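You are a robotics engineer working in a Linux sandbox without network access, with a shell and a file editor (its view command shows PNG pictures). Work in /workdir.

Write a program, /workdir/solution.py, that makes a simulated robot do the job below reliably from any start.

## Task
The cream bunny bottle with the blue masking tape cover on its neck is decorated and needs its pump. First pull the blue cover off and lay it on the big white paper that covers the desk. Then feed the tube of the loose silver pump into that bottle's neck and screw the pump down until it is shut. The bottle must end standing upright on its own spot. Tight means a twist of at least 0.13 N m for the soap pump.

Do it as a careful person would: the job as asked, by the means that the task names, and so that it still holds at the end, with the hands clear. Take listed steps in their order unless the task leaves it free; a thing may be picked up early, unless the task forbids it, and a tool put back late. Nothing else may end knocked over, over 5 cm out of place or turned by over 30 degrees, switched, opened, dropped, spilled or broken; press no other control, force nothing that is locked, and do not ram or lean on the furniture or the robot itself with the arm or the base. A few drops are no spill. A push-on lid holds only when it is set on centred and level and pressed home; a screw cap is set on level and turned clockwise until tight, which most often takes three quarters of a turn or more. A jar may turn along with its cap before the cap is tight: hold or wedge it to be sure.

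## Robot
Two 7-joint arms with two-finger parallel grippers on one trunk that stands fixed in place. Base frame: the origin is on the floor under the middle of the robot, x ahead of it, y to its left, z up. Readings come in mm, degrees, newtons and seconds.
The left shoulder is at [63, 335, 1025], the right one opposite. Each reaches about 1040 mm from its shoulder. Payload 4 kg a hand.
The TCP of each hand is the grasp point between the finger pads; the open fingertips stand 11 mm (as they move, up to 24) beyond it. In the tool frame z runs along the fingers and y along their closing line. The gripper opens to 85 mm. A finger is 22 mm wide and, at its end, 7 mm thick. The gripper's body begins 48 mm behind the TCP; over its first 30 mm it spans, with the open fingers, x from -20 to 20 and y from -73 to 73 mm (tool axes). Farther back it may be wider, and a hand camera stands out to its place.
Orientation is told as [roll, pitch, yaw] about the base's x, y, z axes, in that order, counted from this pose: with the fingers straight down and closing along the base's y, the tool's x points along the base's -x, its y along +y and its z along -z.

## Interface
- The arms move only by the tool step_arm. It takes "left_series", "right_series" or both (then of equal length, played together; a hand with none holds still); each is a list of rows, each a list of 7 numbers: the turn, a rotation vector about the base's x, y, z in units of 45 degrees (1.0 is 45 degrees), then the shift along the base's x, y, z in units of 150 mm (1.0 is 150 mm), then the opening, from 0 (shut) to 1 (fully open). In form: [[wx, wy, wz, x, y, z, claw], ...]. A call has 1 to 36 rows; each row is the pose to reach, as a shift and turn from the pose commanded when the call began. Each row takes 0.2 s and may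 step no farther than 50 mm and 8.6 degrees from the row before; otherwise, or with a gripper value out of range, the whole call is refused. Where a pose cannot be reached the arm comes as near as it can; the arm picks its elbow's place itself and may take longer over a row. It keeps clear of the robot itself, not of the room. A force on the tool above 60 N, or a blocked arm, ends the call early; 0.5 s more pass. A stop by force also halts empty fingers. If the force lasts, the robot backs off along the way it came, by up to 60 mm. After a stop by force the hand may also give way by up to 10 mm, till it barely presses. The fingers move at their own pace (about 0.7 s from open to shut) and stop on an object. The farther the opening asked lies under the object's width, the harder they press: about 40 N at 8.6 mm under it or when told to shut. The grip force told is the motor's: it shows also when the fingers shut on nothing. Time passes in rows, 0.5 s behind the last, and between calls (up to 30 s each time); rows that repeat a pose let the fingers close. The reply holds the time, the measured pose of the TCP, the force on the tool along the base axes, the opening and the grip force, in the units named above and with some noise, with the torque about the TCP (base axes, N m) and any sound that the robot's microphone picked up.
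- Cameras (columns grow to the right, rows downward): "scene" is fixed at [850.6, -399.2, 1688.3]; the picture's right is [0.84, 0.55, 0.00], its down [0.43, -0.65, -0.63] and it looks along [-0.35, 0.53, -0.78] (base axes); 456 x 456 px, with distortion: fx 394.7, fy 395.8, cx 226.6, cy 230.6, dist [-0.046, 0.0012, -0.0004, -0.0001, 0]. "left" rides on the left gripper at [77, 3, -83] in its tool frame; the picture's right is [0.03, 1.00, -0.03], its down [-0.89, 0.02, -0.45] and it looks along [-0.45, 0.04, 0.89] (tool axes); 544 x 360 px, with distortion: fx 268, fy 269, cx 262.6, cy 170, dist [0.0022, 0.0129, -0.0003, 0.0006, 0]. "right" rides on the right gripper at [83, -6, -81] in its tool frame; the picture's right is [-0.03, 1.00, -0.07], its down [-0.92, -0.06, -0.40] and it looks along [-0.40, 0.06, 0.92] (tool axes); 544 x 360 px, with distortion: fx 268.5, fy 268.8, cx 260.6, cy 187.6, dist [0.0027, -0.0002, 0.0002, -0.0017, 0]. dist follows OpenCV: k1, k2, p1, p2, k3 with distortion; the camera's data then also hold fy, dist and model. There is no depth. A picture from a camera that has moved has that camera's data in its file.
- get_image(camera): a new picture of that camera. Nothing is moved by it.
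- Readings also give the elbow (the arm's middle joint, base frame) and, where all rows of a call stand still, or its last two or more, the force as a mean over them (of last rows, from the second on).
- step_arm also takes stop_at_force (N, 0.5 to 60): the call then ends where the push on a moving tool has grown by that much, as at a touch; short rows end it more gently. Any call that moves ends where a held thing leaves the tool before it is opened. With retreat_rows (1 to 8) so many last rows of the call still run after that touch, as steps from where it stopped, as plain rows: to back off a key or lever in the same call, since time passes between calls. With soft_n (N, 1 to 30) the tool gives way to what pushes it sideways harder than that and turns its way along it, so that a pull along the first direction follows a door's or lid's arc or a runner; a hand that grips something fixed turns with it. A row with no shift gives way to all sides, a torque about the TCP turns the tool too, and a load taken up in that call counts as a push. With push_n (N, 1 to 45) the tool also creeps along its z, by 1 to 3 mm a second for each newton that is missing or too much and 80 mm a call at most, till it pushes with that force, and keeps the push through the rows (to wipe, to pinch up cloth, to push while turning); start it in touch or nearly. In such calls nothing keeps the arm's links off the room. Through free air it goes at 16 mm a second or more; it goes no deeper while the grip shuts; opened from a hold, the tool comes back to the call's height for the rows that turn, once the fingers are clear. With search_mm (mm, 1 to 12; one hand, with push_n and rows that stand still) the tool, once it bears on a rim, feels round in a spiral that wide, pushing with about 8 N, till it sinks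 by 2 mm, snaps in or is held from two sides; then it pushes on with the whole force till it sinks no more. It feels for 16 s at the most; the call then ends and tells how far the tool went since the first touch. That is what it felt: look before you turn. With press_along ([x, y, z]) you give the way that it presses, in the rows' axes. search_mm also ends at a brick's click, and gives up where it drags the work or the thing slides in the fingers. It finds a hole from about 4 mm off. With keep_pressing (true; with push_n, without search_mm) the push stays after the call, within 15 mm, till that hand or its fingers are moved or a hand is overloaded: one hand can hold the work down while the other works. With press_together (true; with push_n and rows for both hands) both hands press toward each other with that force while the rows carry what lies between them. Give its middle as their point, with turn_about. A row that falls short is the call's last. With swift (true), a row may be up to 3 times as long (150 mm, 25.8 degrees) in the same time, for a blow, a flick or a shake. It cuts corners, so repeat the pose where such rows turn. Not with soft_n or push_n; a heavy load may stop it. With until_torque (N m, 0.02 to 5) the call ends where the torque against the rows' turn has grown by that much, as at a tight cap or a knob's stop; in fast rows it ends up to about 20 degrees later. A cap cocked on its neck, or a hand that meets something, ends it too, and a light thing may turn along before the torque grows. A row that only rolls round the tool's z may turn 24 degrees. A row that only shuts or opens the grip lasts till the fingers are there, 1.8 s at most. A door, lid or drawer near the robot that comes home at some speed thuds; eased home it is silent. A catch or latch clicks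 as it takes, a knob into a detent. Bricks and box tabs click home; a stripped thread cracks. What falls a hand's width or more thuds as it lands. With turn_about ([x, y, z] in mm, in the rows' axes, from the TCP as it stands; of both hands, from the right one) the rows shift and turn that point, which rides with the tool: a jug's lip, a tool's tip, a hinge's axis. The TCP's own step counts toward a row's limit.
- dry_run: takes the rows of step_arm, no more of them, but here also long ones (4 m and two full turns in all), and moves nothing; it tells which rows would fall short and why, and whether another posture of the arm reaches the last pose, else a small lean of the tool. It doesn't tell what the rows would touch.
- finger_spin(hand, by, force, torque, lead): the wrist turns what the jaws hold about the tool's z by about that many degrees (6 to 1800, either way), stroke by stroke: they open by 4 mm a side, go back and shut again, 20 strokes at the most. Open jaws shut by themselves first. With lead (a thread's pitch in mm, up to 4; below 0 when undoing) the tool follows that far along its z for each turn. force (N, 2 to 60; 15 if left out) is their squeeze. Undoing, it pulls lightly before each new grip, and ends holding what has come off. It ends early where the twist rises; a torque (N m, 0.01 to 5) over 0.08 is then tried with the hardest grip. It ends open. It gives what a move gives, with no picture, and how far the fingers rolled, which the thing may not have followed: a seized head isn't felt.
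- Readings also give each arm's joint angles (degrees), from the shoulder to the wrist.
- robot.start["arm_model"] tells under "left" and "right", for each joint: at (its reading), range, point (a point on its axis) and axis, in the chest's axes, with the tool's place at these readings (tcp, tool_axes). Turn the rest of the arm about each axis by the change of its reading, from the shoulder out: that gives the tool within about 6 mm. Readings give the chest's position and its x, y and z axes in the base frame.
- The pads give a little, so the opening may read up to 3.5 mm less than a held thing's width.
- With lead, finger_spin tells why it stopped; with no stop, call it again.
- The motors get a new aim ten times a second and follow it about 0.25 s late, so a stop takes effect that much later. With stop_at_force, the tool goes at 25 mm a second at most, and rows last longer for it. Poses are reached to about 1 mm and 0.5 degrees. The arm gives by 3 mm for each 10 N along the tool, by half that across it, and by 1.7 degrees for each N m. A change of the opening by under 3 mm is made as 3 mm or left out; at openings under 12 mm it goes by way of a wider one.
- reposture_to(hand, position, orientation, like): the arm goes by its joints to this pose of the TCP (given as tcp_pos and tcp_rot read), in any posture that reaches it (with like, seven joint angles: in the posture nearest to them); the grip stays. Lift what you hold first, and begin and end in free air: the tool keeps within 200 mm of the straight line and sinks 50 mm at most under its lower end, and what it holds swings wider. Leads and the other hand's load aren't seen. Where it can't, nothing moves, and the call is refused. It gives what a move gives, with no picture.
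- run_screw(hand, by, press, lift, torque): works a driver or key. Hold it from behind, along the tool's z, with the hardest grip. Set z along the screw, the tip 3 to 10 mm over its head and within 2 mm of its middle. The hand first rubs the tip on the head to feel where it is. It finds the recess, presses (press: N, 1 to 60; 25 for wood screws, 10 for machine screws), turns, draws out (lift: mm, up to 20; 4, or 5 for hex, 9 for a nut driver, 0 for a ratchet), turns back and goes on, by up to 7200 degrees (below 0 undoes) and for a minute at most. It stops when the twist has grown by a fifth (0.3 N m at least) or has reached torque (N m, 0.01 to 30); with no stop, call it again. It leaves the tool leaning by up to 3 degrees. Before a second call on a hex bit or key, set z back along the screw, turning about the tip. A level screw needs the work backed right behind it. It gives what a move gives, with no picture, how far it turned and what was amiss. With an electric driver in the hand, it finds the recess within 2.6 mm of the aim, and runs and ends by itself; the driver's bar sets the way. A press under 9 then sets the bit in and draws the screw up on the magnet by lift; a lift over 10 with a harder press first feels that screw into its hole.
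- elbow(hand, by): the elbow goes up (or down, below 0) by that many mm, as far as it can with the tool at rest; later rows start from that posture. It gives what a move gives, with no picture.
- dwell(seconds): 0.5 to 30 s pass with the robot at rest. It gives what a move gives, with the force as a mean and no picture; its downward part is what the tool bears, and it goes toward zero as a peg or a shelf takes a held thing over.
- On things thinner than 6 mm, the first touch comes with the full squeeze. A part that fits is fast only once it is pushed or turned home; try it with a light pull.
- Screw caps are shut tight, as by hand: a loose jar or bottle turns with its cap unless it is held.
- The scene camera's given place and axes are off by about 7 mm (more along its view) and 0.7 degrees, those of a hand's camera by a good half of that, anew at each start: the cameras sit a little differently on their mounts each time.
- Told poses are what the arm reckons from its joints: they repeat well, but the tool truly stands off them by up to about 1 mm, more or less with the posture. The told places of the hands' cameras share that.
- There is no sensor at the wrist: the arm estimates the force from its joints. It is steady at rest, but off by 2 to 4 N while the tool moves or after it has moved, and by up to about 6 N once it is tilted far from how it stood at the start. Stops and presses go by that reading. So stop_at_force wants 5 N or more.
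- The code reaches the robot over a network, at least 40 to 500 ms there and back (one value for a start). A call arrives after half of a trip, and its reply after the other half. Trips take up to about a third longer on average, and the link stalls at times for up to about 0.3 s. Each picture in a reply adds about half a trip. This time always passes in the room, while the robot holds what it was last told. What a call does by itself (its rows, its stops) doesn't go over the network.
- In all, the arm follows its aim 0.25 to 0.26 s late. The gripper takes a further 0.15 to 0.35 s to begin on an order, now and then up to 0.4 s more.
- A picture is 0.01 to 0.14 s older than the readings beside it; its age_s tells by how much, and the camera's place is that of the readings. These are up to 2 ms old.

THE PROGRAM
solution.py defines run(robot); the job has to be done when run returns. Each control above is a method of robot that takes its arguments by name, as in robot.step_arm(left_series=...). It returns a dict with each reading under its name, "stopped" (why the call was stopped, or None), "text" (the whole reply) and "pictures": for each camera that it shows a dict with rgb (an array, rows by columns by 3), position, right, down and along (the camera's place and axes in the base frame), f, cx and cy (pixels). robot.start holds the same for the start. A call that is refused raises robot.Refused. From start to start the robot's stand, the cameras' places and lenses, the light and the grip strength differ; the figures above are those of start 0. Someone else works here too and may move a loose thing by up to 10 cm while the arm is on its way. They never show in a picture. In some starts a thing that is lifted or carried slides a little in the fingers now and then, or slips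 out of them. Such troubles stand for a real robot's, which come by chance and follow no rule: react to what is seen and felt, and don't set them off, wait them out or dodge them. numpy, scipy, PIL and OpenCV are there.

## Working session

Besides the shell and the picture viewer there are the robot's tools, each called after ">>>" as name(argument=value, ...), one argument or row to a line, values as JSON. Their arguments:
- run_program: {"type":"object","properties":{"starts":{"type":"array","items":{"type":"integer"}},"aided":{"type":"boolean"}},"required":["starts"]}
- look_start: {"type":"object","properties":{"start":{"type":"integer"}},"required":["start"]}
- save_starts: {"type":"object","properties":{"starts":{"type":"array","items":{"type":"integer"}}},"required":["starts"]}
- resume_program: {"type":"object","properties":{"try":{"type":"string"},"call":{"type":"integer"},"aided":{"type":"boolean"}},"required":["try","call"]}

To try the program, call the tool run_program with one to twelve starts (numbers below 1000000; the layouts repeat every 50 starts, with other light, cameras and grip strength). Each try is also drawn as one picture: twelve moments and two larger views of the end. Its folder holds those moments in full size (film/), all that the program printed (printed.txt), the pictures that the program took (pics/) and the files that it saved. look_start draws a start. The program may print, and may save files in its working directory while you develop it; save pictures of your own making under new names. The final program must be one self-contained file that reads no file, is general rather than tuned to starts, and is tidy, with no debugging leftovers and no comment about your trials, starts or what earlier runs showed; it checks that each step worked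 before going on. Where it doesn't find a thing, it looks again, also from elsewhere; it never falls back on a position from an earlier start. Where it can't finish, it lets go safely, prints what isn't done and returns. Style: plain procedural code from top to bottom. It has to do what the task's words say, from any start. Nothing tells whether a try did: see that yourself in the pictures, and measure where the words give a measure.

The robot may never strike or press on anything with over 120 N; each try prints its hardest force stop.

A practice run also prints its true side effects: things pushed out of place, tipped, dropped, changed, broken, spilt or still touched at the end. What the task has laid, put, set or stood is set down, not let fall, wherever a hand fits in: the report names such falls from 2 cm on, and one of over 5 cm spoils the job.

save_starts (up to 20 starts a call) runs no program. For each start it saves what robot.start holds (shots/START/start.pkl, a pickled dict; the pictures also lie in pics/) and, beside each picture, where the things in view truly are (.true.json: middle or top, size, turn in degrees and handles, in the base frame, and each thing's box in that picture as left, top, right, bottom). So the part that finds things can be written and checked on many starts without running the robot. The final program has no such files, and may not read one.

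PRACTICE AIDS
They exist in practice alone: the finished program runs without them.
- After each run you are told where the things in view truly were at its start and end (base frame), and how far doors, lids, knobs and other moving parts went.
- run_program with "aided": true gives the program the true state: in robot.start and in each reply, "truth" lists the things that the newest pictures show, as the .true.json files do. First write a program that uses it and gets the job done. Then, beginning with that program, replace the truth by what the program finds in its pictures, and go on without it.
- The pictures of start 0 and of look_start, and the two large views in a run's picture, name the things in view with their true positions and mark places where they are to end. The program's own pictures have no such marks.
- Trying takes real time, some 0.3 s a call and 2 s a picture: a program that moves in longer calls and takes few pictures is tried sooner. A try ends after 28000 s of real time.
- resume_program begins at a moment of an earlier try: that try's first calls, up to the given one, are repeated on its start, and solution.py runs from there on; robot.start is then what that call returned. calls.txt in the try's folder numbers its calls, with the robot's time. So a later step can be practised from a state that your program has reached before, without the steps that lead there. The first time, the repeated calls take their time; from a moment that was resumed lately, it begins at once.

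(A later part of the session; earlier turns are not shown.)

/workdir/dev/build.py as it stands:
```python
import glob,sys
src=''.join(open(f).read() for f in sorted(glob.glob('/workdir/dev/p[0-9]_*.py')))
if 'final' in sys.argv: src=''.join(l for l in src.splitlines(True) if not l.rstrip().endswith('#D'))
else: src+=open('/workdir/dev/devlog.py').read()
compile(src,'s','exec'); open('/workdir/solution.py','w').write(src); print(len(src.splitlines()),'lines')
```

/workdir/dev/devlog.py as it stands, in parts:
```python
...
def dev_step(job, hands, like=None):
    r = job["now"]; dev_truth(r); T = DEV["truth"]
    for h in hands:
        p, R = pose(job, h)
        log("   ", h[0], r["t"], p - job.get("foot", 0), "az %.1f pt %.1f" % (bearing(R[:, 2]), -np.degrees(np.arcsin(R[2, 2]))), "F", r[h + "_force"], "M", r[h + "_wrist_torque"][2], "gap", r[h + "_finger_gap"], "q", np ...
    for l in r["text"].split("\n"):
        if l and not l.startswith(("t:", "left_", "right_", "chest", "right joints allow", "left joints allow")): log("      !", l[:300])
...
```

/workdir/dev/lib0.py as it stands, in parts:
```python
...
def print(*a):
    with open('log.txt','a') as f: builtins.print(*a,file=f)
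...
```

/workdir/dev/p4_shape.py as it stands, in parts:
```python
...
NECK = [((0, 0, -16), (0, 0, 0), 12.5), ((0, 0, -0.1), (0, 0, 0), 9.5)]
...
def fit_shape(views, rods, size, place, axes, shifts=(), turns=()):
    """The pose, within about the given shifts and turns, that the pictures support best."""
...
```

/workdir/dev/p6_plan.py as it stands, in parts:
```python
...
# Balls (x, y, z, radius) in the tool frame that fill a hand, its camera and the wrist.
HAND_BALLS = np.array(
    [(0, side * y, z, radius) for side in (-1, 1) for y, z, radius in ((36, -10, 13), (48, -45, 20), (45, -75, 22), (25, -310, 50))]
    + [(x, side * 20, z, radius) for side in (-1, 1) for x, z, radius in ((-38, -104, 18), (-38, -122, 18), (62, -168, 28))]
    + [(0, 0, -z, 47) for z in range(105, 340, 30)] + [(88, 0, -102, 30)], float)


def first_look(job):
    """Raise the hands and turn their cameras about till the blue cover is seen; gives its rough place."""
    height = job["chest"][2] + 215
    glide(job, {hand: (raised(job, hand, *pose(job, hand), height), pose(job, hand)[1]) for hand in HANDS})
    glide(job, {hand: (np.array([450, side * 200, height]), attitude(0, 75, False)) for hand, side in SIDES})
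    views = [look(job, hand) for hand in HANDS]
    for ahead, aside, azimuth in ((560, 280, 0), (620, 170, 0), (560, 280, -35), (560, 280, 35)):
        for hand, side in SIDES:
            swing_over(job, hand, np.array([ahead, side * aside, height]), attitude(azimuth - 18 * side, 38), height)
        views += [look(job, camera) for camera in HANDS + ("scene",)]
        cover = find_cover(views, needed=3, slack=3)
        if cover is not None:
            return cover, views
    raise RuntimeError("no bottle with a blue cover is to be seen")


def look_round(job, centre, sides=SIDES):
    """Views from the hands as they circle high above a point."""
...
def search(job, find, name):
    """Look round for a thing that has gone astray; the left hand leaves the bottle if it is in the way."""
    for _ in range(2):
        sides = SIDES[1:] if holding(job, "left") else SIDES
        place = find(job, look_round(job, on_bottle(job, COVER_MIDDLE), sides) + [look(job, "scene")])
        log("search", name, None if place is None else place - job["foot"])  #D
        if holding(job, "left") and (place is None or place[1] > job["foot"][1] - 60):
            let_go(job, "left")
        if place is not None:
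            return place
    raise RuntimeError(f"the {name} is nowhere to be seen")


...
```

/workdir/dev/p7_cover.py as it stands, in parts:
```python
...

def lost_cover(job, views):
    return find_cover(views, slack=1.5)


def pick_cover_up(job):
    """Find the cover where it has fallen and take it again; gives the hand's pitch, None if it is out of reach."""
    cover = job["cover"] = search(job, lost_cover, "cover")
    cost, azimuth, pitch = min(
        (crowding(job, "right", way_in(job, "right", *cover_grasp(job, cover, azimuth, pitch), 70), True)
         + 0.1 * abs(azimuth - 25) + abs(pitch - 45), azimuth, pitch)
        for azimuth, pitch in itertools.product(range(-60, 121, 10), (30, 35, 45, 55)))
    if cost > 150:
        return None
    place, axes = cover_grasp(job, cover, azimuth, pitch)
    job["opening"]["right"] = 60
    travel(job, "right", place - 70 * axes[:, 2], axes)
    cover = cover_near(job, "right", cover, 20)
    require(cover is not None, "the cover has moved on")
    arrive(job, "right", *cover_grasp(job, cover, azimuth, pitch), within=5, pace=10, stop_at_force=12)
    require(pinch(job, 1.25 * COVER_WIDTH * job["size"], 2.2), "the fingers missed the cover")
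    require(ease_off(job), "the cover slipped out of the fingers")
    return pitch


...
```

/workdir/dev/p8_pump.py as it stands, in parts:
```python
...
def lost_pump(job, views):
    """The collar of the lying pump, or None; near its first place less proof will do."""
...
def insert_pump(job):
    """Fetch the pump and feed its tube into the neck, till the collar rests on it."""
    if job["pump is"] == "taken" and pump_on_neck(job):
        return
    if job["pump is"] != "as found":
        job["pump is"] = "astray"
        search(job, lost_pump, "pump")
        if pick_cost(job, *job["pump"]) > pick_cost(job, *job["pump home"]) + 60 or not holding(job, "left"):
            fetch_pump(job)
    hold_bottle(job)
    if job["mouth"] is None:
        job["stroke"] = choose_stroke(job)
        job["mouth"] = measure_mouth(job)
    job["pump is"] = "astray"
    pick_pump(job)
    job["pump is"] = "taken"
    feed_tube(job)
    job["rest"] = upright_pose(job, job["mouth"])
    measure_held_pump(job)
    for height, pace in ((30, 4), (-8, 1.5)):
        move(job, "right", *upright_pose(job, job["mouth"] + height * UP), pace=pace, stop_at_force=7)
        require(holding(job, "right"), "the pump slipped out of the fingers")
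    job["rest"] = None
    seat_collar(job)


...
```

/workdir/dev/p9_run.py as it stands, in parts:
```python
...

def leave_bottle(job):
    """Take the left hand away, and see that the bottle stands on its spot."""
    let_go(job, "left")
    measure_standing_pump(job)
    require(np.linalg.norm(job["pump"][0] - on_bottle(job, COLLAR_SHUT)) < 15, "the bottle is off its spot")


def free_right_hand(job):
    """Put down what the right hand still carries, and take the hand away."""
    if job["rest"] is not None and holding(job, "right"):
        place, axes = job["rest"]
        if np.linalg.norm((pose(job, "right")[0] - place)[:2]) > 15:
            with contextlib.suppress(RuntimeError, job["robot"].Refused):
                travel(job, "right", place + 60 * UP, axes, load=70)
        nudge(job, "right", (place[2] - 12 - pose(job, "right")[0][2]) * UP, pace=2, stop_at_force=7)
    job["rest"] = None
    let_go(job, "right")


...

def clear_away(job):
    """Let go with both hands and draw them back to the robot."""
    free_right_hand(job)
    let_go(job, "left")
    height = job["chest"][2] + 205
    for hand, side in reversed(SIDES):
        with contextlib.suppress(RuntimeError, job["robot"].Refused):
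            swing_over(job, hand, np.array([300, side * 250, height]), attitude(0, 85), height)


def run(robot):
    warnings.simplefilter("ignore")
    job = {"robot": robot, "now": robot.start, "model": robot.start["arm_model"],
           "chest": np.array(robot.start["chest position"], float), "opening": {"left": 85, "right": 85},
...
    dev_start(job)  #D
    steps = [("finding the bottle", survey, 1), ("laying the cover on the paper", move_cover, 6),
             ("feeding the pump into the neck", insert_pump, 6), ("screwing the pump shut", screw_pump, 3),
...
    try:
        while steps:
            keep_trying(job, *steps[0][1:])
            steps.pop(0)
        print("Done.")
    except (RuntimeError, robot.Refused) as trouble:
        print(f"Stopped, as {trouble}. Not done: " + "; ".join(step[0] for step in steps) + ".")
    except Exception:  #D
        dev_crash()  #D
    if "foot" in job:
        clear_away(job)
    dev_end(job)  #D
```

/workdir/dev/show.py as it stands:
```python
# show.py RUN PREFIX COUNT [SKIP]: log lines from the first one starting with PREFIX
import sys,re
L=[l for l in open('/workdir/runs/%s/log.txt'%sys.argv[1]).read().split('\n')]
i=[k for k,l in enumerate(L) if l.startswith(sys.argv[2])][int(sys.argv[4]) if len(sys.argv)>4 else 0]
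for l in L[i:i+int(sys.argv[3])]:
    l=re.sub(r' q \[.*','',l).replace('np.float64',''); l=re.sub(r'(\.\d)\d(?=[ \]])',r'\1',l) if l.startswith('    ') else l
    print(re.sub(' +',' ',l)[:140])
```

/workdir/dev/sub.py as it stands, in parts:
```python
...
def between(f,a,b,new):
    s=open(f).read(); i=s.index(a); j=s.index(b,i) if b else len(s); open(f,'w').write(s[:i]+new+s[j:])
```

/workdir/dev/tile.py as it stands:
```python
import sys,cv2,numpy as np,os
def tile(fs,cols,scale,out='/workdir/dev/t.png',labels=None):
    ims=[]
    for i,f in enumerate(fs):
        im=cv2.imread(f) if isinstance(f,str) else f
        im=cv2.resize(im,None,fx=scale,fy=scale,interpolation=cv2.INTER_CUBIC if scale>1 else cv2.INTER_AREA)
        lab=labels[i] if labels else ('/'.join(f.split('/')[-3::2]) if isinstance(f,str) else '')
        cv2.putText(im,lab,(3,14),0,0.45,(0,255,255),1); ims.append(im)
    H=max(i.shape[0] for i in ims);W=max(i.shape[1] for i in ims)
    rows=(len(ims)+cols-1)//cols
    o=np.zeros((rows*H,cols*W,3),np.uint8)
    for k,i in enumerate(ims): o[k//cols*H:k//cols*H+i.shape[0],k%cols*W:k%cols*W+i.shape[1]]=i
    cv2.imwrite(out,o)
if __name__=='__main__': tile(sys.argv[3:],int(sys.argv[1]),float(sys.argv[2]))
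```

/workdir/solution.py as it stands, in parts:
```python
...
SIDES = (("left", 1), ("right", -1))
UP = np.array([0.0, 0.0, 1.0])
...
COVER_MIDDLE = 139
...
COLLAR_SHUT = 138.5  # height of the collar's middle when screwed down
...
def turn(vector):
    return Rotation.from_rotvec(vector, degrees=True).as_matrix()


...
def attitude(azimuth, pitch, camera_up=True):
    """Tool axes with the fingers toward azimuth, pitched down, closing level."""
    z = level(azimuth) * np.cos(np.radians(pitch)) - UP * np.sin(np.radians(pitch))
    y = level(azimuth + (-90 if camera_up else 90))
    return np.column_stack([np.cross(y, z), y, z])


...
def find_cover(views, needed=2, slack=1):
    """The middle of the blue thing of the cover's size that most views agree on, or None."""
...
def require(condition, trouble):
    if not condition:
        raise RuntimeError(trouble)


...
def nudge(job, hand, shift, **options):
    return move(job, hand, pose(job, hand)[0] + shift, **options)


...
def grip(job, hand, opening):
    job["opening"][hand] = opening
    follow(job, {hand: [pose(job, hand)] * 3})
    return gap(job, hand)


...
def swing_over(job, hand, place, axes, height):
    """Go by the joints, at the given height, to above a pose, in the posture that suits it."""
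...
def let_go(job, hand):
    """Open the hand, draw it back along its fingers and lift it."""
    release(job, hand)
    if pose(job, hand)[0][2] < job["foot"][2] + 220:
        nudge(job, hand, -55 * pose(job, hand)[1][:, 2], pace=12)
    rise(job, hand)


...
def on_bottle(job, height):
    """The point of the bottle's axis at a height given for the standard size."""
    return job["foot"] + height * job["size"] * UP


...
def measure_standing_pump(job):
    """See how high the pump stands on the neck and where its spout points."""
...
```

```bash
cd /workdir && grep -H "^STROKE" runs/0{18,19,22,25}_*/log.txt | awk '$2>0.1 && $2<0.45 {print substr($1,6,11),$2,$3}' | tr '\n' ';'; echo; python3 dev/show.py 025_start84 STROKE 26 | cut -c1-110; python3 dev/show.py 025_start87 "held [" 1 -4;python3 dev/show.py 025_start87 "held [" 1 -3; python3 dev/show.py 025_start87 "held [" 1 -2; python3 dev/show.py 025_start87 "held [" 1 -1
```

```text
018_start0/ 0.38 360.33;019_start52 0.3 356.96;019_start61 0.34 361.07;019_start63 0.14 346.15;019_start90 0.44 361.99;022_start65 0.14 360.98;022_start74 0.14 185.61;025_start76 0.21 360.6;025_start80 0.21 349.26;025_start82 0.31 364.56;025_start84 0.26 362.01;025_start85 0.21 360.23;
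STROKE 0 55.88 53.99
 r 287.8 [ 37.6 -111.3 181.9] az 72.1 pt 20.1 F [-0.8, 0.8, -0.5] M -0.0 gap 44.1
 r 289.6 [ 37.5 -111.2 181.8] az 71.9 pt 20.1 F [-0.5, 0.5, -0.5] M 0.0 gap 0.0
 r 291.6 [ 54.7 -58.2 182.8] az 72.1 pt 19.7 F [0.4, 0.3, 0.0] M 0.1 gap 0.0
 r 297.3 [-22.5 -50.0 184.4] az 72.1 pt 20.1 F [-0.1, -1.4, -0.9] M 0.0 gap 0.0
 ! stopped in row 25 (right hand): the force on the tool changed by as much as was asked; the commanded pose n
 r 299.0 [-32.8 -99.3 184.5] az 72.1 pt 20.1 F [-1.5, -0.2, -1.5] M -0.1 gap 0.0
 r 300.8 [-32.4 -99.7 184.5] az 72.1 pt 20.1 F [-1.5, -0.3, -1.5] M -0.1 gap 44.5
 r 302.1 [-22.5 -73.4 159.1] az 72.1 pt 20.1 F [-1.1, -0.4, -0.6] M -0.0 gap 44.5
 r 304.8 [-22.0 -73.7 159.2] az 71.9 pt 19.9 F [-0.5, -0.2, 0.0] M 0.0 gap 44.5
 view 35 right
standing [2.13 4.82 0.37] 0.51 0.61 -38.48 | err [ 0.71 -1.99 2.92] axis err [-0.38 -0.27 0. ] yaw -40.0 tilt 
 r 307.3 [ 38.3 -106.2 184.4] az 72.0 pt 19.9 F [-0.2, -1.5, -0.3] M 0.1 gap 44.5
 r 309.5 [ 38.2 -106.4 184.4] az 71.9 pt 19.9 F [-0.4, -0.5, -0.9] M 0.0 gap 0.0
 r 311.6 [ 56.2 -52.8 183.0] az 72.0 pt 20.0 F [1.0, -1.0, 0.7] M 0.2 gap 0.0
 r 318.8 [-29.6 -21.9 185.2] az 71.9 pt 20.2 F [-0.3, -2.5, 0.5] M -0.0 gap 0.0
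 r 320.5 [-39.9 -70.4 185.4] az 71.9 pt 20.1 F [0.1, -0.2, -1.0] M 0.0 gap 0.0
 r 322.4 [-40.0 -70.6 185.3] az 71.9 pt 20.2 F [0.2, -0.4, -1.4] M 0.0 gap 44.9
 r 323.6 [-20.4 -69.2 161.7] az 72.1 pt 19.9 F [0.1, -0.4, -0.2] M 0.0 gap 44.9
 r 326.3 [-21.6 -67.7 161.3] az 72.1 pt 19.9 F [-1.1, -0.7, -0.4] M -0.0 gap 44.9
 view 36 right
standing [ 2.89 6.56 -1.71] 0.55 0.75 -2.85 | err [ 1.47 -0.24 1.84] axis err [-0.43 -0.33 0.01] yaw -78.0 til
 r 328.9 [ -0.1 -6.0 144.1] az 72.1 pt 20.0 F [-0.2, -1.9, 0.0] M 0.1 gap 44.9
 r 330.8 [ -0.9 -5.3 144.7] az 71.7 pt 20.0 F [-3.2, -0.2, -1.2] M 0.0 gap 30.0
 r 334.0 [ -4.1 -3.8 144.4] az 53.7 pt 20.1 F [-2.2, -0.4, -1.1] M 0.0 gap 30.0
turned 175.98 -0.36 0.06 [5.1, -1.2, -2.1] 37.7
held [-3.16 0. 14.1 ] [-4.56 0.1 11.34] [0.37 0.5 0.5 ] | err [-0.03 -1.42 0.83] axis err [ 0.37 0.74 -0.07] yaw 73.0 tilt 4 h 293.1 pl -0.0
held [-4.56 0.1 11.34] [-4.72 0.5 10.71] [0.54 0.54 0.54] | err [-0.08 -1.16 0.13] axis err [0.44 0.85 0. ] yaw 73.0 tilt 1 h 289.6 pl -0.0 
held [-4.72 0.5 10.71] [-4.62 0.16 10.3 ] [0.51 0.51 0.51] | err [-0.57 -0.93 0.56] axis err [ 0.28 0.94 -0.04] yaw 72.0 tilt 2 h 238.7 pl -
held [-4.62 0.16 10.3 ] [-4.49 0.39 10.29] [0.56 0.56 0.57] | err [-0.16 -0.8 0.95] axis err [0.49 1.11 0.01] yaw 72.0 tilt 1 h 180.6 pl -0.
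```

```bash
cd /workdir && cat > /tmp/ed.py <<'E'
import sys; sys.path.insert(0,'/workdir/dev'); from sub import *
D='/workdir/dev/'
between(D+'p9_run.py','def leave_bottle','def free_right_hand','''def leave_bottle(job):
    """Slide the bottle back if it has crept, take the left hand away, and see that it stands on its spot."""
    crept = (job["pump"][0] - job["foot"]) * [1, 1, 0]
    if np.linalg.norm(crept) > 6:
        nudge(job, "left", -crept, pace=2, stop_at_force=15)
    let_go(job, "left")
    job["pump"] = on_bottle(job, COLLAR_SHUT), job["pump"][1]
    measure_standing_pump(job)
    require(np.linalg.norm(job["pump"][0] - on_bottle(job, COLLAR_SHUT)) < 15, "the bottle is off its spot")


''')
sub(D+'p9_run.py','except (RuntimeError, robot.Refused) as trouble:','except (RuntimeError, ValueError, robot.Refused) as trouble:')
E
grep -q crept dev/p9_run.py || python3 /tmp/ed.py; python3 dev/build.py final; python3 -m pyflakes solution.py 2>&1 | head; awk 'length>120{print FNR": "$0}' solution.py; grep -n -i -E "log\(|dev_|truth|open\(|pickle|trial|#D" solution.py; python3 - <<'E'
import ast,re
s=open('/workdir/solution.py').read(); t=ast.parse(s)
for n in t.body:
    names=[n.name] if isinstance(n,ast.FunctionDef) else [x.id for x in n.targets] if isinstance(n,ast.Assign) else []
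    for k in names:
        if len(re.findall(r'\b%s\b'%k,s))<2: print('unused',k)
    if isinstance(n,ast.FunctionDef):
        st={x.id for x in ast.walk(n) if isinstance(x,ast.Name) and isinstance(x.ctx,ast.Store)}|{a.arg for a in n.args.args}; ld={x.id for x in ast.walk(n) if isinstance(x,ast.Name) and isinstance(x.ctx,ast.Load)}
        if st-ld-{'_'}: print(n.name,st-ld-{'_'})
E
```

```text
1310 lines
python3.13: No module named pyflakes
440:             match = match * np.maximum(np.fft.ifft2(spectrum * np.fft.fft2(stencil)).real[:count, :count] / len(points), 0.02)
642:     [(0, side * y, z, radius) for side in (-1, 1) for y, z, radius in ((36, -10, 13), (48, -45, 20), (45, -75, 22), (25, -310, 50))]
643:     + [(x, side * 20, z, radius) for side in (-1, 1) for x, z, radius in ((-38, -104, 18), (-38, -122, 18), (62, -168, 28))]
945:     spans = [(max(costs[i:j + 1]) - 0.6 * (azimuths[j] - azimuths[i]) + 0.004 * (azimuths[j] + azimuths[i] - 80) ** 2, j, i)
961:     found, _, support = max((fit_shape(views, NECK, job["size"], mouth, np.eye(3), slack * np.eye(3)) for slack in (2, 5)),
1127:     collar, axes, support = fit_shape(views, COLLAR + HEAD + SPOUT, job["size"], collar, turn(spout * UP), np.eye(3), np.diag([1, 1, 3]))
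1206:     require(abs(grip(job, "right", job["collar width"] - job["squeeze"]) - job["collar width"]) < 3, "the fingers missed the collar")
1301:              ("leaving the bottle upright on its spot", leave_bottle, 1), ("keeping the cover on the paper", check_cover, 3)]
213:    logs = np.log(cv2.GaussianBlur(view["rgb"].astype(np.float32), (0, 0), blur) + 20)
lost_cover {'job'}
unused run
```

```bash
cd /workdir && cat > /tmp/ed.py <<'E'
import sys; sys.path.insert(0,'/workdir/dev'); from sub import *
D='/workdir/dev/'
sub(D+'p4_shape.py','''            match = match * np.maximum(np.fft.ifft2(spectrum * np.fft.fft2(stencil)).real[:count, :count] / len(points), 0.02)''',
'''            response = np.fft.ifft2(spectrum * np.fft.fft2(stencil)).real[:count, :count]
            match = match * np.maximum(response / len(points), 0.02)''')
between(D+'p6_plan.py','HAND_BALLS = ','def first_look','''HAND_BALLS = np.array(
    [(x, side * y, z, radius) for side in (-1, 1)
     for x, y, z, radius in ((0, 36, -10, 13), (0, 48, -45, 20), (0, 45, -75, 22), (0, 25, -310, 50),
                             (-38, 20, -104, 18), (-38, 20, -122, 18), (62, 20, -168, 28))]
    + [(0, 0, -z, 47) for z in range(105, 340, 30)] + [(88, 0, -102, 30)], float)


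''')
sub(D+'p6_plan.py','place = find(job, look_round(','place = find(look_round(')
between(D+'p7_cover.py','def lost_cover','def pick_cover_up','')
sub(D+'p7_cover.py','search(job, lost_cover, "cover")','search(job, lambda views: find_cover(views, slack=1.5), "cover")')
sub(D+'p8_pump.py','search(job, lost_pump, "pump")','search(job, lambda views: lost_pump(job, views), "pump")',
'''(azimuths[j] - azimuths[i]) + 0.004''','''(azimuths[j] - azimuths[i])
              + 0.004''','''    found, _, support = max((fit_shape(views, NECK, job["size"], mouth, np.eye(3), slack * np.eye(3)) for slack in (2, 5)),
                            key=lambda fit: fit[2])''','''    fits = [fit_shape(views, NECK, job["size"], mouth, np.eye(3), slack * np.eye(3)) for slack in (2, 5)]
    found, _, support = max(fits, key=lambda fit: fit[2])''','''turn(spout * UP), np.eye(3), np.diag''','''turn(spout * UP),
                                      np.eye(3), np.diag''','''    require(abs(grip(job, "right", job["collar width"] - job["squeeze"]) - job["collar width"]) < 3, "the fingers missed the collar")''',
'''    width = grip(job, "right", job["collar width"] - job["squeeze"])
    require(abs(width - job["collar width"]) < 3, "the fingers missed the collar")''')
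between(D+'p9_run.py','    steps = [','    try:\n        while','''    steps = [("finding the bottle", survey, 1),
             ("laying the cover on the paper", move_cover, 6),
             ("feeding the pump into the neck", insert_pump, 6),
             ("screwing the pump shut", screw_pump, 3),
             ("leaving the bottle upright on its spot", leave_bottle, 1),
             ("the last check of the cover", check_cover, 3)]
''')
between(D+'p9_run.py','def clear_away','def run','''def clear_away(job):
    """Let go with both hands and draw them up and back, well clear of the work."""
    free_right_hand(job)
    let_go(job, "left")
    for hand, side in reversed(SIDES):
        place = on_bottle(job, COVER_MIDDLE) + [-240, side * 180 - 40, 300]
        with contextlib.suppress(RuntimeError, job["robot"].Refused):
            swing_over(job, hand, place, attitude(-side * 30, 50), place[2])


''')
E
python3 /tmp/ed.py; python3 dev/build.py final; awk 'length>120{print FNR": "$0}' solution.py; sed -n '/^# -* the job/,$p' solution.py; md5sum solution.py
```

```text
1314 lines
# ---------------------------------------------------------------- the job

def leave_bottle(job):
    """Slide the bottle back if it has crept, take the left hand away, and see that it stands on its spot."""
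    crept = (job["pump"][0] - job["foot"]) * [1, 1, 0]
    if np.linalg.norm(crept) > 6:
        nudge(job, "left", -crept, pace=2, stop_at_force=15)
    let_go(job, "left")
    job["pump"] = on_bottle(job, COLLAR_SHUT), job["pump"][1]
    measure_standing_pump(job)
    require(np.linalg.norm(job["pump"][0] - on_bottle(job, COLLAR_SHUT)) < 15, "the bottle is off its spot")


def free_right_hand(job):
    """Put down what the right hand still carries, and take the hand away."""
    if job["rest"] is not None and holding(job, "right"):
        place, axes = job["rest"]
        if np.linalg.norm((pose(job, "right")[0] - place)[:2]) > 15:
            with contextlib.suppress(RuntimeError, job["robot"].Refused):
                travel(job, "right", place + 60 * UP, axes, load=70)
        nudge(job, "right", (place[2] - 12 - pose(job, "right")[0][2]) * UP, pace=2, stop_at_force=7)
    job["rest"] = None
    let_go(job, "right")


def keep_trying(job, step, tries):
    for _ in range(tries - 1):
        try:
            return step(job)
        except (RuntimeError, job["robot"].Refused) as trouble:
            print("Trying again, as", trouble)
        free_right_hand(job)
    return step(job)


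def clear_away(job):
    """Let go with both hands and draw them up and back, well clear of the work."""
    free_right_hand(job)
    let_go(job, "left")
    for hand, side in reversed(SIDES):
        place = on_bottle(job, COVER_MIDDLE) + [-240, side * 180 - 40, 300]
        with contextlib.suppress(RuntimeError, job["robot"].Refused):
            swing_over(job, hand, place, attitude(-side * 30, 50), place[2])


def run(robot):
    warnings.simplefilter("ignore")
    job = {"robot": robot, "now": robot.start, "model": robot.start["arm_model"],
           "chest": np.array(robot.start["chest position"], float), "opening": {"left": 85, "right": 85},
           "covered": True, "pump is": "as found", "rest": None, "turned": 0, "squeeze": 6}
    steps = [("finding the bottle", survey, 1),
             ("laying the cover on the paper", move_cover, 6),
             ("feeding the pump into the neck", insert_pump, 6),
             ("screwing the pump shut", screw_pump, 3),
             ("leaving the bottle upright on its spot", leave_bottle, 1),
             ("the last check of the cover", check_cover, 3)]
    try:
        while steps:
            keep_trying(job, *steps[0][1:])
            steps.pop(0)
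        print("Done.")
    except (RuntimeError, ValueError, robot.Refused) as trouble:
        print(f"Stopped, as {trouble}. Not done: " + "; ".join(step[0] for step in steps) + ".")
    if "foot" in job:
        clear_away(job)
8f17458867fa6a1a270b842118a9fc70  solution.py
```

>>> run_program(
  starts=[88,89,91,92,93,94,95,96,97,98,99,100],
)

```text
start 88: the program ran to its end; ended at 549 s after 283 calls; force stops 0; side effects: dispenser/tape broken; dispenser/tape was dropped, not set down; picture: runs/026_start88/film.png
truly, at the start (base frame, mm): soap dispenser bottle middle [803.0, 12.0, 892.0], turned -96.0 degrees; soap pump plunger middle [608.0, -174.0, 828.0], slid to -0.0 (shut 0.0, open 13.0); soap pump middle [705.0, -185.0, 828.0], turned -96.0 degrees
truly, at the end (base frame, mm): soap dispenser bottle middle [802.0, 11.0, 892.0], turned -97.0 degrees; soap pump plunger middle [811.0, 10.0, 1003.0], slid to -0.0 (shut 0.0, open 13.0); soap pump middle [802.0, 11.0, 907.0], turned 82.0 degrees
truly, parts that move: soap pump plunger slides from 0 (shut) to 13 (open) mm: -0 at the start, -0 to -0 on the way, -0 at the end; ink pad lid turns from 0 (shut) to 180 (open) degrees: 180 at the start, 180 to 180 on the way, 180 at the end
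Trying again, as the cover slipped out of the fingers
The pump is shut after 363 degrees, with 1.21 N m.
Done.

start 89: the program ran to its end; ended at 477 s after 228 calls; force stops 0; side effects: none; picture: runs/026_start89/film.png
truly, at the start (base frame, mm): soap dispenser bottle middle [750.0, 145.0, 791.0], turned -88.0 degrees; frog money bank middle [592.0, -200.0, 773.0], turned -2.0 degrees; soap pump plunger middle [600.0, -41.0, 734.0], slid to -0.0 (shut 0.0, open 11.0); soap pump middle [686.0, -39.0, 734.0], turned -88.0 degrees; kitchen roll middle [819.0, -137.0, 829.0], turned 63.0 degrees; wooden stir stick middle [770.0, -236.0, 721.0], turned -59.0 degrees; masking tape cover middle [750.0, 145.0, 856.0], turned -88.0 degrees; small paintbrush middle [738.0, -404.0, 723.0], turned -2.0 degrees; wooden gift tag middle [681.0, -455.0, 721.0], turned 7.0 degrees; flat paintbrush middle [717.0, 310.0, 724.0], turned -16.0 degrees
truly, at the end (base frame, mm): soap dispenser bottle middle [749.0, 146.0, 791.0], turned -90.0 degrees; soap pump plunger middle [758.0, 145.0, 890.0], slid to -0.0 (shut 0.0, open 11.0); soap pump middle [749.0, 146.0, 804.0], turned 82.0 degrees; frog money bank middle [592.0, -200.0, 773.0], turned -2.0 degrees
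truly, parts that move: soap pump plunger slides from 0 (shut) to 11 (open) mm: -0 at the start, -0 to -0 on the way, -0 at the end; ink pad lid turns from 0 (shut) to 180 (open) degrees: 180 at the start, 180 to 180 on the way, 180 at the end
The pump is shut after 362 degrees, with 0.50 N m.
Done.

start 91: the program ran to its end; ended at 503 s after 244 calls; force stops 0; side effects: none; picture: runs/026_start91/film.png
truly, at the start (base frame, mm): soap dispenser bottle middle [788.0, 83.0, 863.0], turned -91.0 degrees; kitchen roll middle [567.0, -295.0, 904.0], turned -28.0 degrees; dark wax jar lid middle [590.0, 89.0, 874.0], turned 106.0 degrees; dark wax jar middle [590.0, 89.0, 831.0], turned 106.0 degrees; soap pump plunger middle [616.0, -114.0, 800.0], slid to -0.0 (shut 0.0, open 12.0); soap pump middle [711.0, -115.0, 800.0], turned -90.0 degrees; masking tape cover middle [788.0, 83.0, 934.0], turned -91.0 degrees
truly, at the end (base frame, mm): soap dispenser bottle middle [788.0, 84.0, 863.0], turned -92.0 degrees; kitchen roll middle [567.0, -295.0, 904.0], turned -28.0 degrees; dark wax jar lid middle [590.0, 89.0, 874.0], turned 106.0 degrees; soap pump plunger middle [795.0, 78.0, 972.0], slid to -0.0 (shut 0.0, open 12.0); soap pump middle [788.0, 84.0, 877.0], turned 52.0 degrees; dark wax jar middle [590.0, 89.0, 831.0], turned 106.0 degrees
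truly, parts that move: soap pump plunger slides from 0 (shut) to 12 (open) mm: -0 at the start, -0 to -0 on the way, -0 at the end
The pump is shut after 361 degrees, with 0.57 N m.
Done.

start 92: the program ran to its end; ended at 493 s after 258 calls; force stops 0; side effects: none; picture: runs/026_start92/film.png
truly, at the start (base frame, mm): soap dispenser bottle middle [755.0, 76.0, 866.0], turned -89.0 degrees; wood stain jar lid middle [584.0, 86.0, 908.0], turned 173.0 degrees; wood stain jar middle [584.0, 86.0, 850.0], turned 173.0 degrees; soap pump plunger middle [588.0, -129.0, 803.0], slid to -0.0 (shut 0.0, open 12.0); soap pump middle [684.0, -128.0, 803.0], turned -89.0 degrees; masking tape cover middle [755.0, 76.0, 937.0], turned -89.0 degrees; flat paintbrush middle [718.0, 213.0, 792.0], turned -39.0 degrees
truly, at the end (base frame, mm): soap dispenser bottle middle [755.0, 72.0, 866.0], turned -89.0 degrees; wood stain jar lid middle [584.0, 86.0, 908.0], turned 173.0 degrees; soap pump plunger middle [765.0, 72.0, 975.0], slid to -0.0 (shut 0.0, open 12.0); wood stain jar middle [584.0, 86.0, 850.0], turned 173.0 degrees; soap pump middle [755.0, 72.0, 880.0], turned 87.0 degrees
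truly, parts that move: soap pump plunger slides from 0 (shut) to 12 (open) mm: -0 at the start, -0 to -0 on the way, -0 at the end
Trying again, as the cover did not come off in the fingers
The pump is shut after 360 degrees, with 0.48 N m.
Done.

start 93: the program ran to its end; ended at 429 s after 208 calls; force stops 0; side effects: none; picture: runs/026_start93/film.png
truly, at the start (base frame, mm): soap dispenser bottle middle [834.0, 12.0, 819.0], turned -95.0 degrees; soap pump plunger middle [658.0, -163.0, 760.0], slid to -0.0 (shut 0.0, open 12.0)
truly, at the end (base frame, mm): soap dispenser bottle middle [833.0, 12.0, 819.0], turned -96.0 degrees; soap pump plunger middle [842.0, 9.0, 921.0], slid to -0.0 (shut 0.0, open 12.0); soap pump middle [833.0, 12.0, 832.0], turned 73.0 degrees
truly, parts that move: soap pump plunger slides from 0 (shut) to 12 (open) mm: -0 at the start, -0 to -0 on the way, -0 at the end; ink pad lid turns from 0 (shut) to 180 (open) degrees: 180 at the start, 180 to 180 on the way, 180 at the end
The pump is shut after 362 degrees, with 0.77 N m.
Done.

start 94: the program ran to its end; ended at 504 s after 258 calls; force stops 0; side effects: none; picture: runs/026_start94/film.png
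truly, at the start (base frame, mm): soap dispenser bottle middle [845.0, 51.0, 773.0], turned -90.0 degrees; soap pump plunger middle [695.0, -125.0, 718.0], slid to -0.0 (shut 0.0, open 11.0); soap pump middle [779.0, -123.0, 718.0], turned -88.0 degrees; frog money bank middle [644.0, 95.0, 757.0], turned -104.0 degrees
truly, at the end (base frame, mm): soap dispenser bottle middle [837.0, 52.0, 773.0], turned -90.0 degrees; soap pump plunger middle [846.0, 51.0, 870.0], slid to -0.0 (shut 0.0, open 11.0); frog money bank middle [644.0, 95.0, 757.0], turned -104.0 degrees; soap pump middle [837.0, 52.0, 786.0], turned 80.0 degrees
truly, parts that move: soap pump plunger slides from 0 (shut) to 11 (open) mm: -0 at the start, -0 to -0 on the way, -0 at the end; butterfly box lid turns from 0 (shut) to 100 (open) degrees: -0 at the start, -0 to -0 on the way, -0 at the end
The pump is shut after 362 degrees, with 0.77 N m.
Done.

start 95: the program ran to its end; ended at 452 s after 204 calls; force stops 0; side effects: none; picture: runs/026_start95/film.png
truly, at the start (base frame, mm): soap dispenser bottle middle [773.0, 107.0, 878.0], turned -88.0 degrees; soap pump plunger middle [605.0, -104.0, 814.0], slid to -0.0 (shut 0.0, open 13.0)
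truly, at the end (base frame, mm): soap dispenser bottle middle [773.0, 106.0, 878.0], turned -88.0 degrees; soap pump plunger middle [783.0, 104.0, 991.0], slid to -0.0 (shut 0.0, open 13.0); soap pump middle [773.0, 106.0, 893.0], turned 78.0 degrees
truly, parts that move: soap pump plunger slides from 0 (shut) to 13 (open) mm: -0 at the start, -0 to -0 on the way, -0 at the end; ink pad lid turns from 0 (shut) to 180 (open) degrees: 180 at the start, 180 to 180 on the way, 180 at the end
The pump is shut after 361 degrees, with 0.40 N m.
Done.

start 96: the program ran to its end; ended at 436 s after 203 calls; force stops 0; side effects: none; picture: runs/026_start96/film.png
truly, at the start (base frame, mm): soap dispenser bottle middle [774.0, 101.0, 887.0], turned -86.0 degrees; wood stain jar lid middle [508.0, -272.0, 931.0], turned 18.0 degrees; wood stain jar middle [508.0, -272.0, 871.0], turned 18.0 degrees; soap pump plunger middle [615.0, -114.0, 823.0], slid to -0.0 (shut 0.0, open 13.0); soap pump middle [711.0, -108.0, 823.0], turned -86.0 degrees; masking tape cover middle [774.0, 101.0, 959.0], turned -86.0 degrees; flat paintbrush middle [690.0, 255.0, 811.0], turned 21.0 degrees
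truly, at the end (base frame, mm): soap dispenser bottle middle [772.0, 100.0, 887.0], turned -88.0 degrees; wood stain jar lid middle [508.0, -272.0, 931.0], turned 18.0 degrees; soap pump plunger middle [781.0, 98.0, 997.0], slid to -0.0 (shut 0.0, open 13.0); soap pump middle [772.0, 100.0, 901.0], turned 79.0 degrees; wood stain jar middle [508.0, -272.0, 871.0], turned 18.0 degrees
truly, parts that move: soap pump plunger slides from 0 (shut) to 13 (open) mm: -0 at the start, -0 to -0 on the way, -0 at the end
The pump is shut after 362 degrees, with 0.84 N m.
Done.

start 97: the program ran to its end; ended at 439 s after 207 calls; force stops 0; side effects: none; picture: runs/026_start97/film.png
truly, at the start (base frame, mm): soap dispenser bottle middle [836.0, 132.0, 891.0], turned -84.0 degrees; funnel middle [606.0, -291.0, 872.0], turned -27.0 degrees; soap pump plunger middle [684.0, -92.0, 826.0], slid to -0.0 (shut 0.0, open 13.0); soap pump middle [782.0, -82.0, 826.0], turned -84.0 degrees
truly, at the end (base frame, mm): soap dispenser bottle middle [833.0, 132.0, 891.0], turned -85.0 degrees; soap pump plunger middle [843.0, 130.0, 1004.0], slid to -0.0 (shut 0.0, open 13.0); soap pump middle [833.0, 132.0, 906.0], turned 78.0 degrees
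truly, parts that move: soap pump plunger slides from 0 (shut) to 13 (open) mm: -0 at the start, -0 to -0 on the way, -0 at the end
The pump is shut after 361 degrees, with 0.62 N m.
Done.

start 98: the program ran to its end; ended at 438 s after 211 calls; force stops 0; side effects: none; picture: runs/026_start98/film.png
truly, at the start (base frame, mm): soap dispenser bottle middle [773.0, 64.0, 798.0], turned -92.0 degrees; glitter jar lid middle [670.0, -311.0, 837.0], turned -157.0 degrees; soap pump plunger middle [610.0, -113.0, 740.0], slid to -0.0 (shut 0.0, open 11.0); soap pump middle [697.0, -117.0, 740.0], turned -92.0 degrees; glitter jar middle [670.0, -311.0, 783.0], turned -157.0 degrees; masking tape cover middle [773.0, 64.0, 863.0], turned -92.0 degrees; flat paintbrush middle [694.0, 229.0, 730.0], turned -75.0 degrees; wooden stir stick middle [800.0, -272.0, 727.0], turned -10.0 degrees
truly, at the end (base frame, mm): soap dispenser bottle middle [773.0, 63.0, 798.0], turned -95.0 degrees; glitter jar lid middle [670.0, -311.0, 837.0], turned -157.0 degrees; soap pump plunger middle [781.0, 60.0, 898.0], slid to -0.0 (shut 0.0, open 11.0); soap pump middle [773.0, 63.0, 811.0], turned 71.0 degrees; glitter jar middle [670.0, -311.0, 783.0], turned -157.0 degrees
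truly, parts that move: soap pump plunger slides from 0 (shut) to 11 (open) mm: -0 at the start, -0 to -0 on the way, -0 at the end; ink pad lid turns from 0 (shut) to 180 (open) degrees: 180 at the start, 180 to 180 on the way, 180 at the end
The pump is shut after 364 degrees, with 0.76 N m.
Done.

start 99: the program ran to its end; ended at 561 s after 234 calls; force stops 0; side effects: none; picture: runs/026_start99/film.png
truly, at the start (base frame, mm): soap dispenser bottle middle [769.0, 45.0, 771.0], turned -93.0 degrees; masking tape cover middle [769.0, 45.0, 836.0], turned -93.0 degrees; soap pump plunger middle [606.0, -127.0, 715.0], slid to -0.0 (shut 0.0, open 11.0); funnel middle [700.0, -298.0, 758.0], turned 27.0 degrees; soap pump middle [692.0, -132.0, 715.0], turned -92.0 degrees; flat paintbrush middle [772.0, 241.0, 705.0], turned -33.0 degrees
truly, at the end (base frame, mm): soap dispenser bottle middle [767.0, 40.0, 771.0], turned -95.0 degrees; soap pump plunger middle [775.0, 37.0, 870.0], slid to -0.0 (shut 0.0, open 11.0); soap pump middle [767.0, 40.0, 785.0], turned 69.0 degrees
truly, parts that move: soap pump plunger slides from 0 (shut) to 11 (open) mm: -0 at the start, -0 to -0 on the way, -0 at the end
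The pump is shut after 361 degrees, with 0.44 N m.
Done.

start 100: the program ran to its end; ended at 472 s after 237 calls; force stops 0; side effects: none; picture: runs/026_start100/film.png
truly, at the start (base frame, mm): soap dispenser bottle middle [841.0, 101.0, 892.0], turned -87.0 degrees; kitchen roll middle [656.0, -308.0, 934.0], turned -151.0 degrees; glitter jar lid middle [622.0, 125.0, 936.0], turned -86.0 degrees; soap pump plunger middle [676.0, -115.0, 827.0], slid to -0.0 (shut 0.0, open 13.0); glitter jar middle [622.0, 125.0, 876.0], turned -86.0 degrees; soap pump middle [774.0, -111.0, 828.0], turned -87.0 degrees
truly, at the end (base frame, mm): soap dispenser bottle middle [840.0, 102.0, 892.0], turned -87.0 degrees; glitter jar lid middle [622.0, 125.0, 936.0], turned -86.0 degrees; kitchen roll middle [656.0, -308.0, 934.0], turned -151.0 degrees; soap pump plunger middle [848.0, 96.0, 1005.0], slid to -0.0 (shut 0.0, open 13.0); glitter jar middle [622.0, 125.0, 876.0], turned -86.0 degrees; soap pump middle [840.0, 102.0, 907.0], turned 53.0 degrees
truly, parts that move: soap pump plunger slides from 0 (shut) to 13 (open) mm: -0 at the start, -0 to -0 on the way, -0 at the end
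The pump is shut after 360 degrees, with 1.00 N m.
Done.
```

```bash
cd /workdir && cp solution.py dev/final_026.py; sed -n '58,150p' runs/026_start88/calls.txt | awk '{printf "%s:%s:%s ",$1,$2,substr($4,1,3)}'; ls runs/026_start88/pics | grep png | sed -n '24,36p' | tr '\n' ' '; F=$(ls runs/026_start88/pics/*.png | sed -n '25p;26p;31p;33p;34p;35p'); python3 dev/tile.py 3 1 $F
```

```text
58:134.2:ste 59:135.4:ste 60:136.8:ste 61:138.0:ste 62:140.1:ste 63:141.3:ste 64:143.0:ste 65:144.4:ste 66:146.6:ste 67:148.0:ste 68:149.4:ste 69:150.8:ste 70:152.2:ste 71:153.6:ste 72:156.7:ste 73:158.7:ste 74:160.5:ste 75:162.1:ste 76:163.2:ste 77:164.6:ste 78:166.4:ste 79:169.2:rep 80:169.3:get 81:171.9:rep 82:172.0:get 83:175.1:rep 84:178.7:rep 85:178.8:get 86:181.8:rep 87:184.4:rep 88:184.6:get 89:188.8:rep 90:188.9:get 91:191.2:rep 92:191.3:get 93:191.5:get 94:195.4:rep 95:197.4:ste 96:197.5:get 97:201.0:ste 98:202.6:ste 99:204.2:ste 100:205.4:ste 101:207.1:ste 102:208.3:ste 103:209.9:ste 104:211.1:ste 105:212.5:ste 106:213.7:ste 107:215.3:ste 108:216.5:ste 109:218.0:ste 110:219.2:ste 111:220.8:ste 112:222.0:ste 113:223.4:ste 114:224.6:ste 115:226.2:ste 116:227.4:ste 117:228.9:ste 118:230.1:ste 119:231.7:ste 120:232.9:ste 121:234.3:ste 122:235.5:ste 123:237.1:ste 124:238.6:ste 125:240.0:ste 126:241.4:ste 127:242.8:ste 128:244.2:ste 129:245.7:ste 130:247.7:ste 131:248.8:ste 132:250.0:ste 133:253.6:ste 134:255.0:ste 135:256.6:ste 136:258.2:ste 137:259.8:ste 138:259.9:get 139:262.1:ste 140:263.7:ste 141:264.5:ste 142:266.9:ste 143:268.1:ste 144:269.5:ste 145:272.3:rep 146:275.5:rep 147:276.9:ste 148:277.0:get 149:278.3:ste 150:278.4:get 063_right.png 069_right.png 099_right.png 101_right.png 105_right.png 109_right.png 111_right.png 113_right.png 114_scene.png 117_right.png 164_right.png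 175_right.png 177_right.png 
```

View /workdir/dev/t.png

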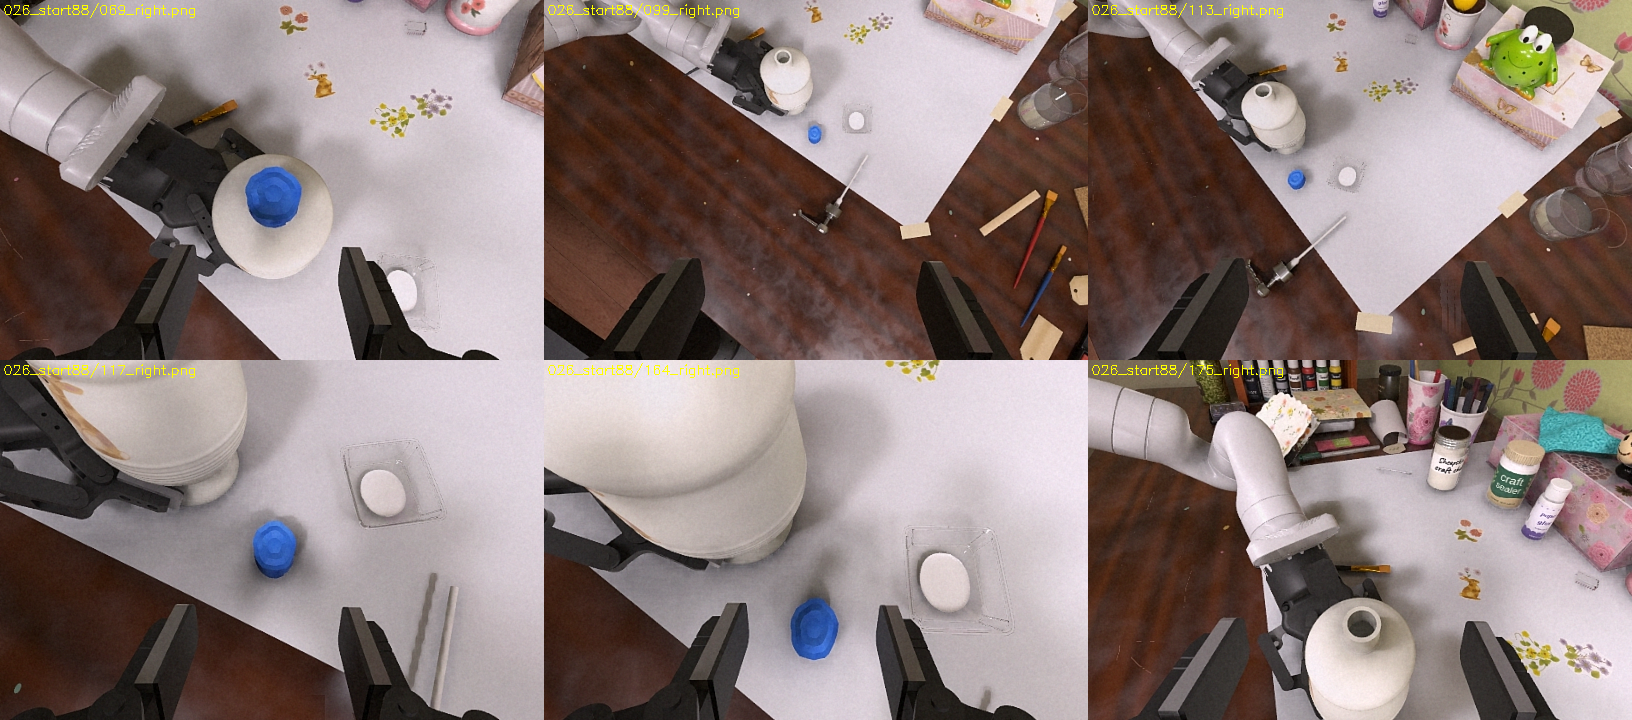

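```bash
cd /workdir && sed -n '54,60p' runs/026_start88/calls.txt | tr '\n' ';'; sed -i 's/"gap", r\[h + "_finger_gap"\], "q"/"gap", r[h + "_finger_gap"], round(job["opening"][h], 1), r[h + "_gripper_force"], "q"/' dev/devlog.py; python3 dev/build.py && cat >> solution.py <<'E'

def insert_pump(job): raise ValueError("test ends")
E
for r in runs/025_*; do python3 dev/show.py $(basename $r) "cover (" 32 | sed -n '6,$p' | grep -o "gap [0-9.]*" | cut -c5- | uniq | tr '\n' ' '; echo; done
```

```text
54 129.4 s step_arm;55 129.5 s get_image;56 131.2 s step_arm;57 132.8 s step_arm;58 134.2 s step_arm;59 135.4 s step_arm;60 136.8 s step_arm;1395 lines
60.3 39.3 34.3 38.5 33.3 36.4 33.3 36.9 33.3 60.3 0.0 55.1 
60.3 40.3 35.1 38.5 33.5 37.7 33.5 37.2 33.5 32.5 36.9 40.8 54.9 
60.3 40.3 35.1 39.3 34.8 37.7 34.8 34.1 60.3 0.0 55.6 85.3 
60.3 40.5 35.1 38.4 33.9 36.9 33.9 38.1 42.0 55.2 
60.3 40.0 35.1 39.1 34.5 37.1 33.9 36.5 33.9 38.0 42.0 55.1 
60.4 40.3 35.3 38.3 34.0 37.0 34.0 38.0 41.9 55.1 70.0 
59.9 41.2 35.3 39.2 34.4 37.6 34.4 38.0 34.4 60.5 0.0 55.3 
60.5 36.4 31.1 33.9 30.0 32.8 30.0 29.7 33.6 38.1 54.9 63.3 
60.5 36.3 31.2 34.3 30.0 32.8 30.0 29.2 33.5 37.4 55.0 
60.5 40.3 35.3 39.2 34.4 37.3 34.4 38.0 34.4 34.0 38.3 42.5 55.3 
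60.4 37.3 32.3 35.3 31.4 34.6 31.4 30.4 30.0 33.7 37.6 55.4 65.7 
60.4 40.3 35.3 38.4 33.4 36.5 33.4 36.1 33.4 37.6 41.4 54.7 
```

>>> run_program(
  starts=[88,92],
  aided=true,
)

```text
start 88: the program ran to its end; ended at 191 s after 92 calls; force stops 0; side effects: none; picture: runs/027_start88/film.png
truly, at the start (base frame, mm): soap dispenser bottle middle [803.0, 12.0, 892.0], turned -96.0 degrees; soap pump plunger middle [608.0, -174.0, 828.0], slid to -0.0 (shut 0.0, open 13.0); soap pump middle [705.0, -185.0, 828.0], turned -96.0 degrees
truly, at the end (base frame, mm): soap dispenser bottle middle [803.0, 11.0, 892.0], turned -96.0 degrees; soap pump plunger middle [608.0, -174.0, 828.0], slid to -0.0 (shut 0.0, open 13.0); soap pump middle [705.0, -185.0, 828.0], turned -96.0 degrees
truly, parts that move: soap pump plunger slides from 0 (shut) to 13 (open) mm: -0 at the start, -0 to -0 on the way, -0 at the end
Stopped, as test ends. Not done: feeding the pump into the neck; screwing the pump shut; leaving the bottle upright on its spot; the last check of the cover.

start 92: the program ran to its end; ended at 236 s after 129 calls; force stops 0; side effects: none; picture: runs/027_start92/film.png
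truly, at the start (base frame, mm): soap dispenser bottle middle [755.0, 76.0, 866.0], turned -89.0 degrees; wood stain jar lid middle [584.0, 86.0, 908.0], turned 173.0 degrees; wood stain jar middle [584.0, 86.0, 850.0], turned 173.0 degrees; soap pump plunger middle [588.0, -129.0, 803.0], slid to -0.0 (shut 0.0, open 12.0); soap pump middle [684.0, -128.0, 803.0], turned -89.0 degrees; masking tape cover middle [755.0, 76.0, 937.0], turned -89.0 degrees; flat paintbrush middle [718.0, 213.0, 792.0], turned -39.0 degrees
truly, at the end (base frame, mm): soap dispenser bottle middle [754.0, 73.0, 866.0], turned -89.0 degrees; wood stain jar lid middle [584.0, 86.0, 908.0], turned 173.0 degrees; wood stain jar middle [584.0, 86.0, 850.0], turned 173.0 degrees; soap pump plunger middle [588.0, -129.0, 803.0], slid to -0.0 (shut 0.0, open 12.0)
truly, parts that move: soap pump plunger slides from 0 (shut) to 12 (open) mm: -0 at the start, -0 to -0 on the way, -0 at the end
Trying again, as the cover did not come off in the fingers
Stopped, as test ends. Not done: feeding the pump into the neck; screwing the pump shut; leaving the bottle upright on its spot; the last check of the cover.
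```

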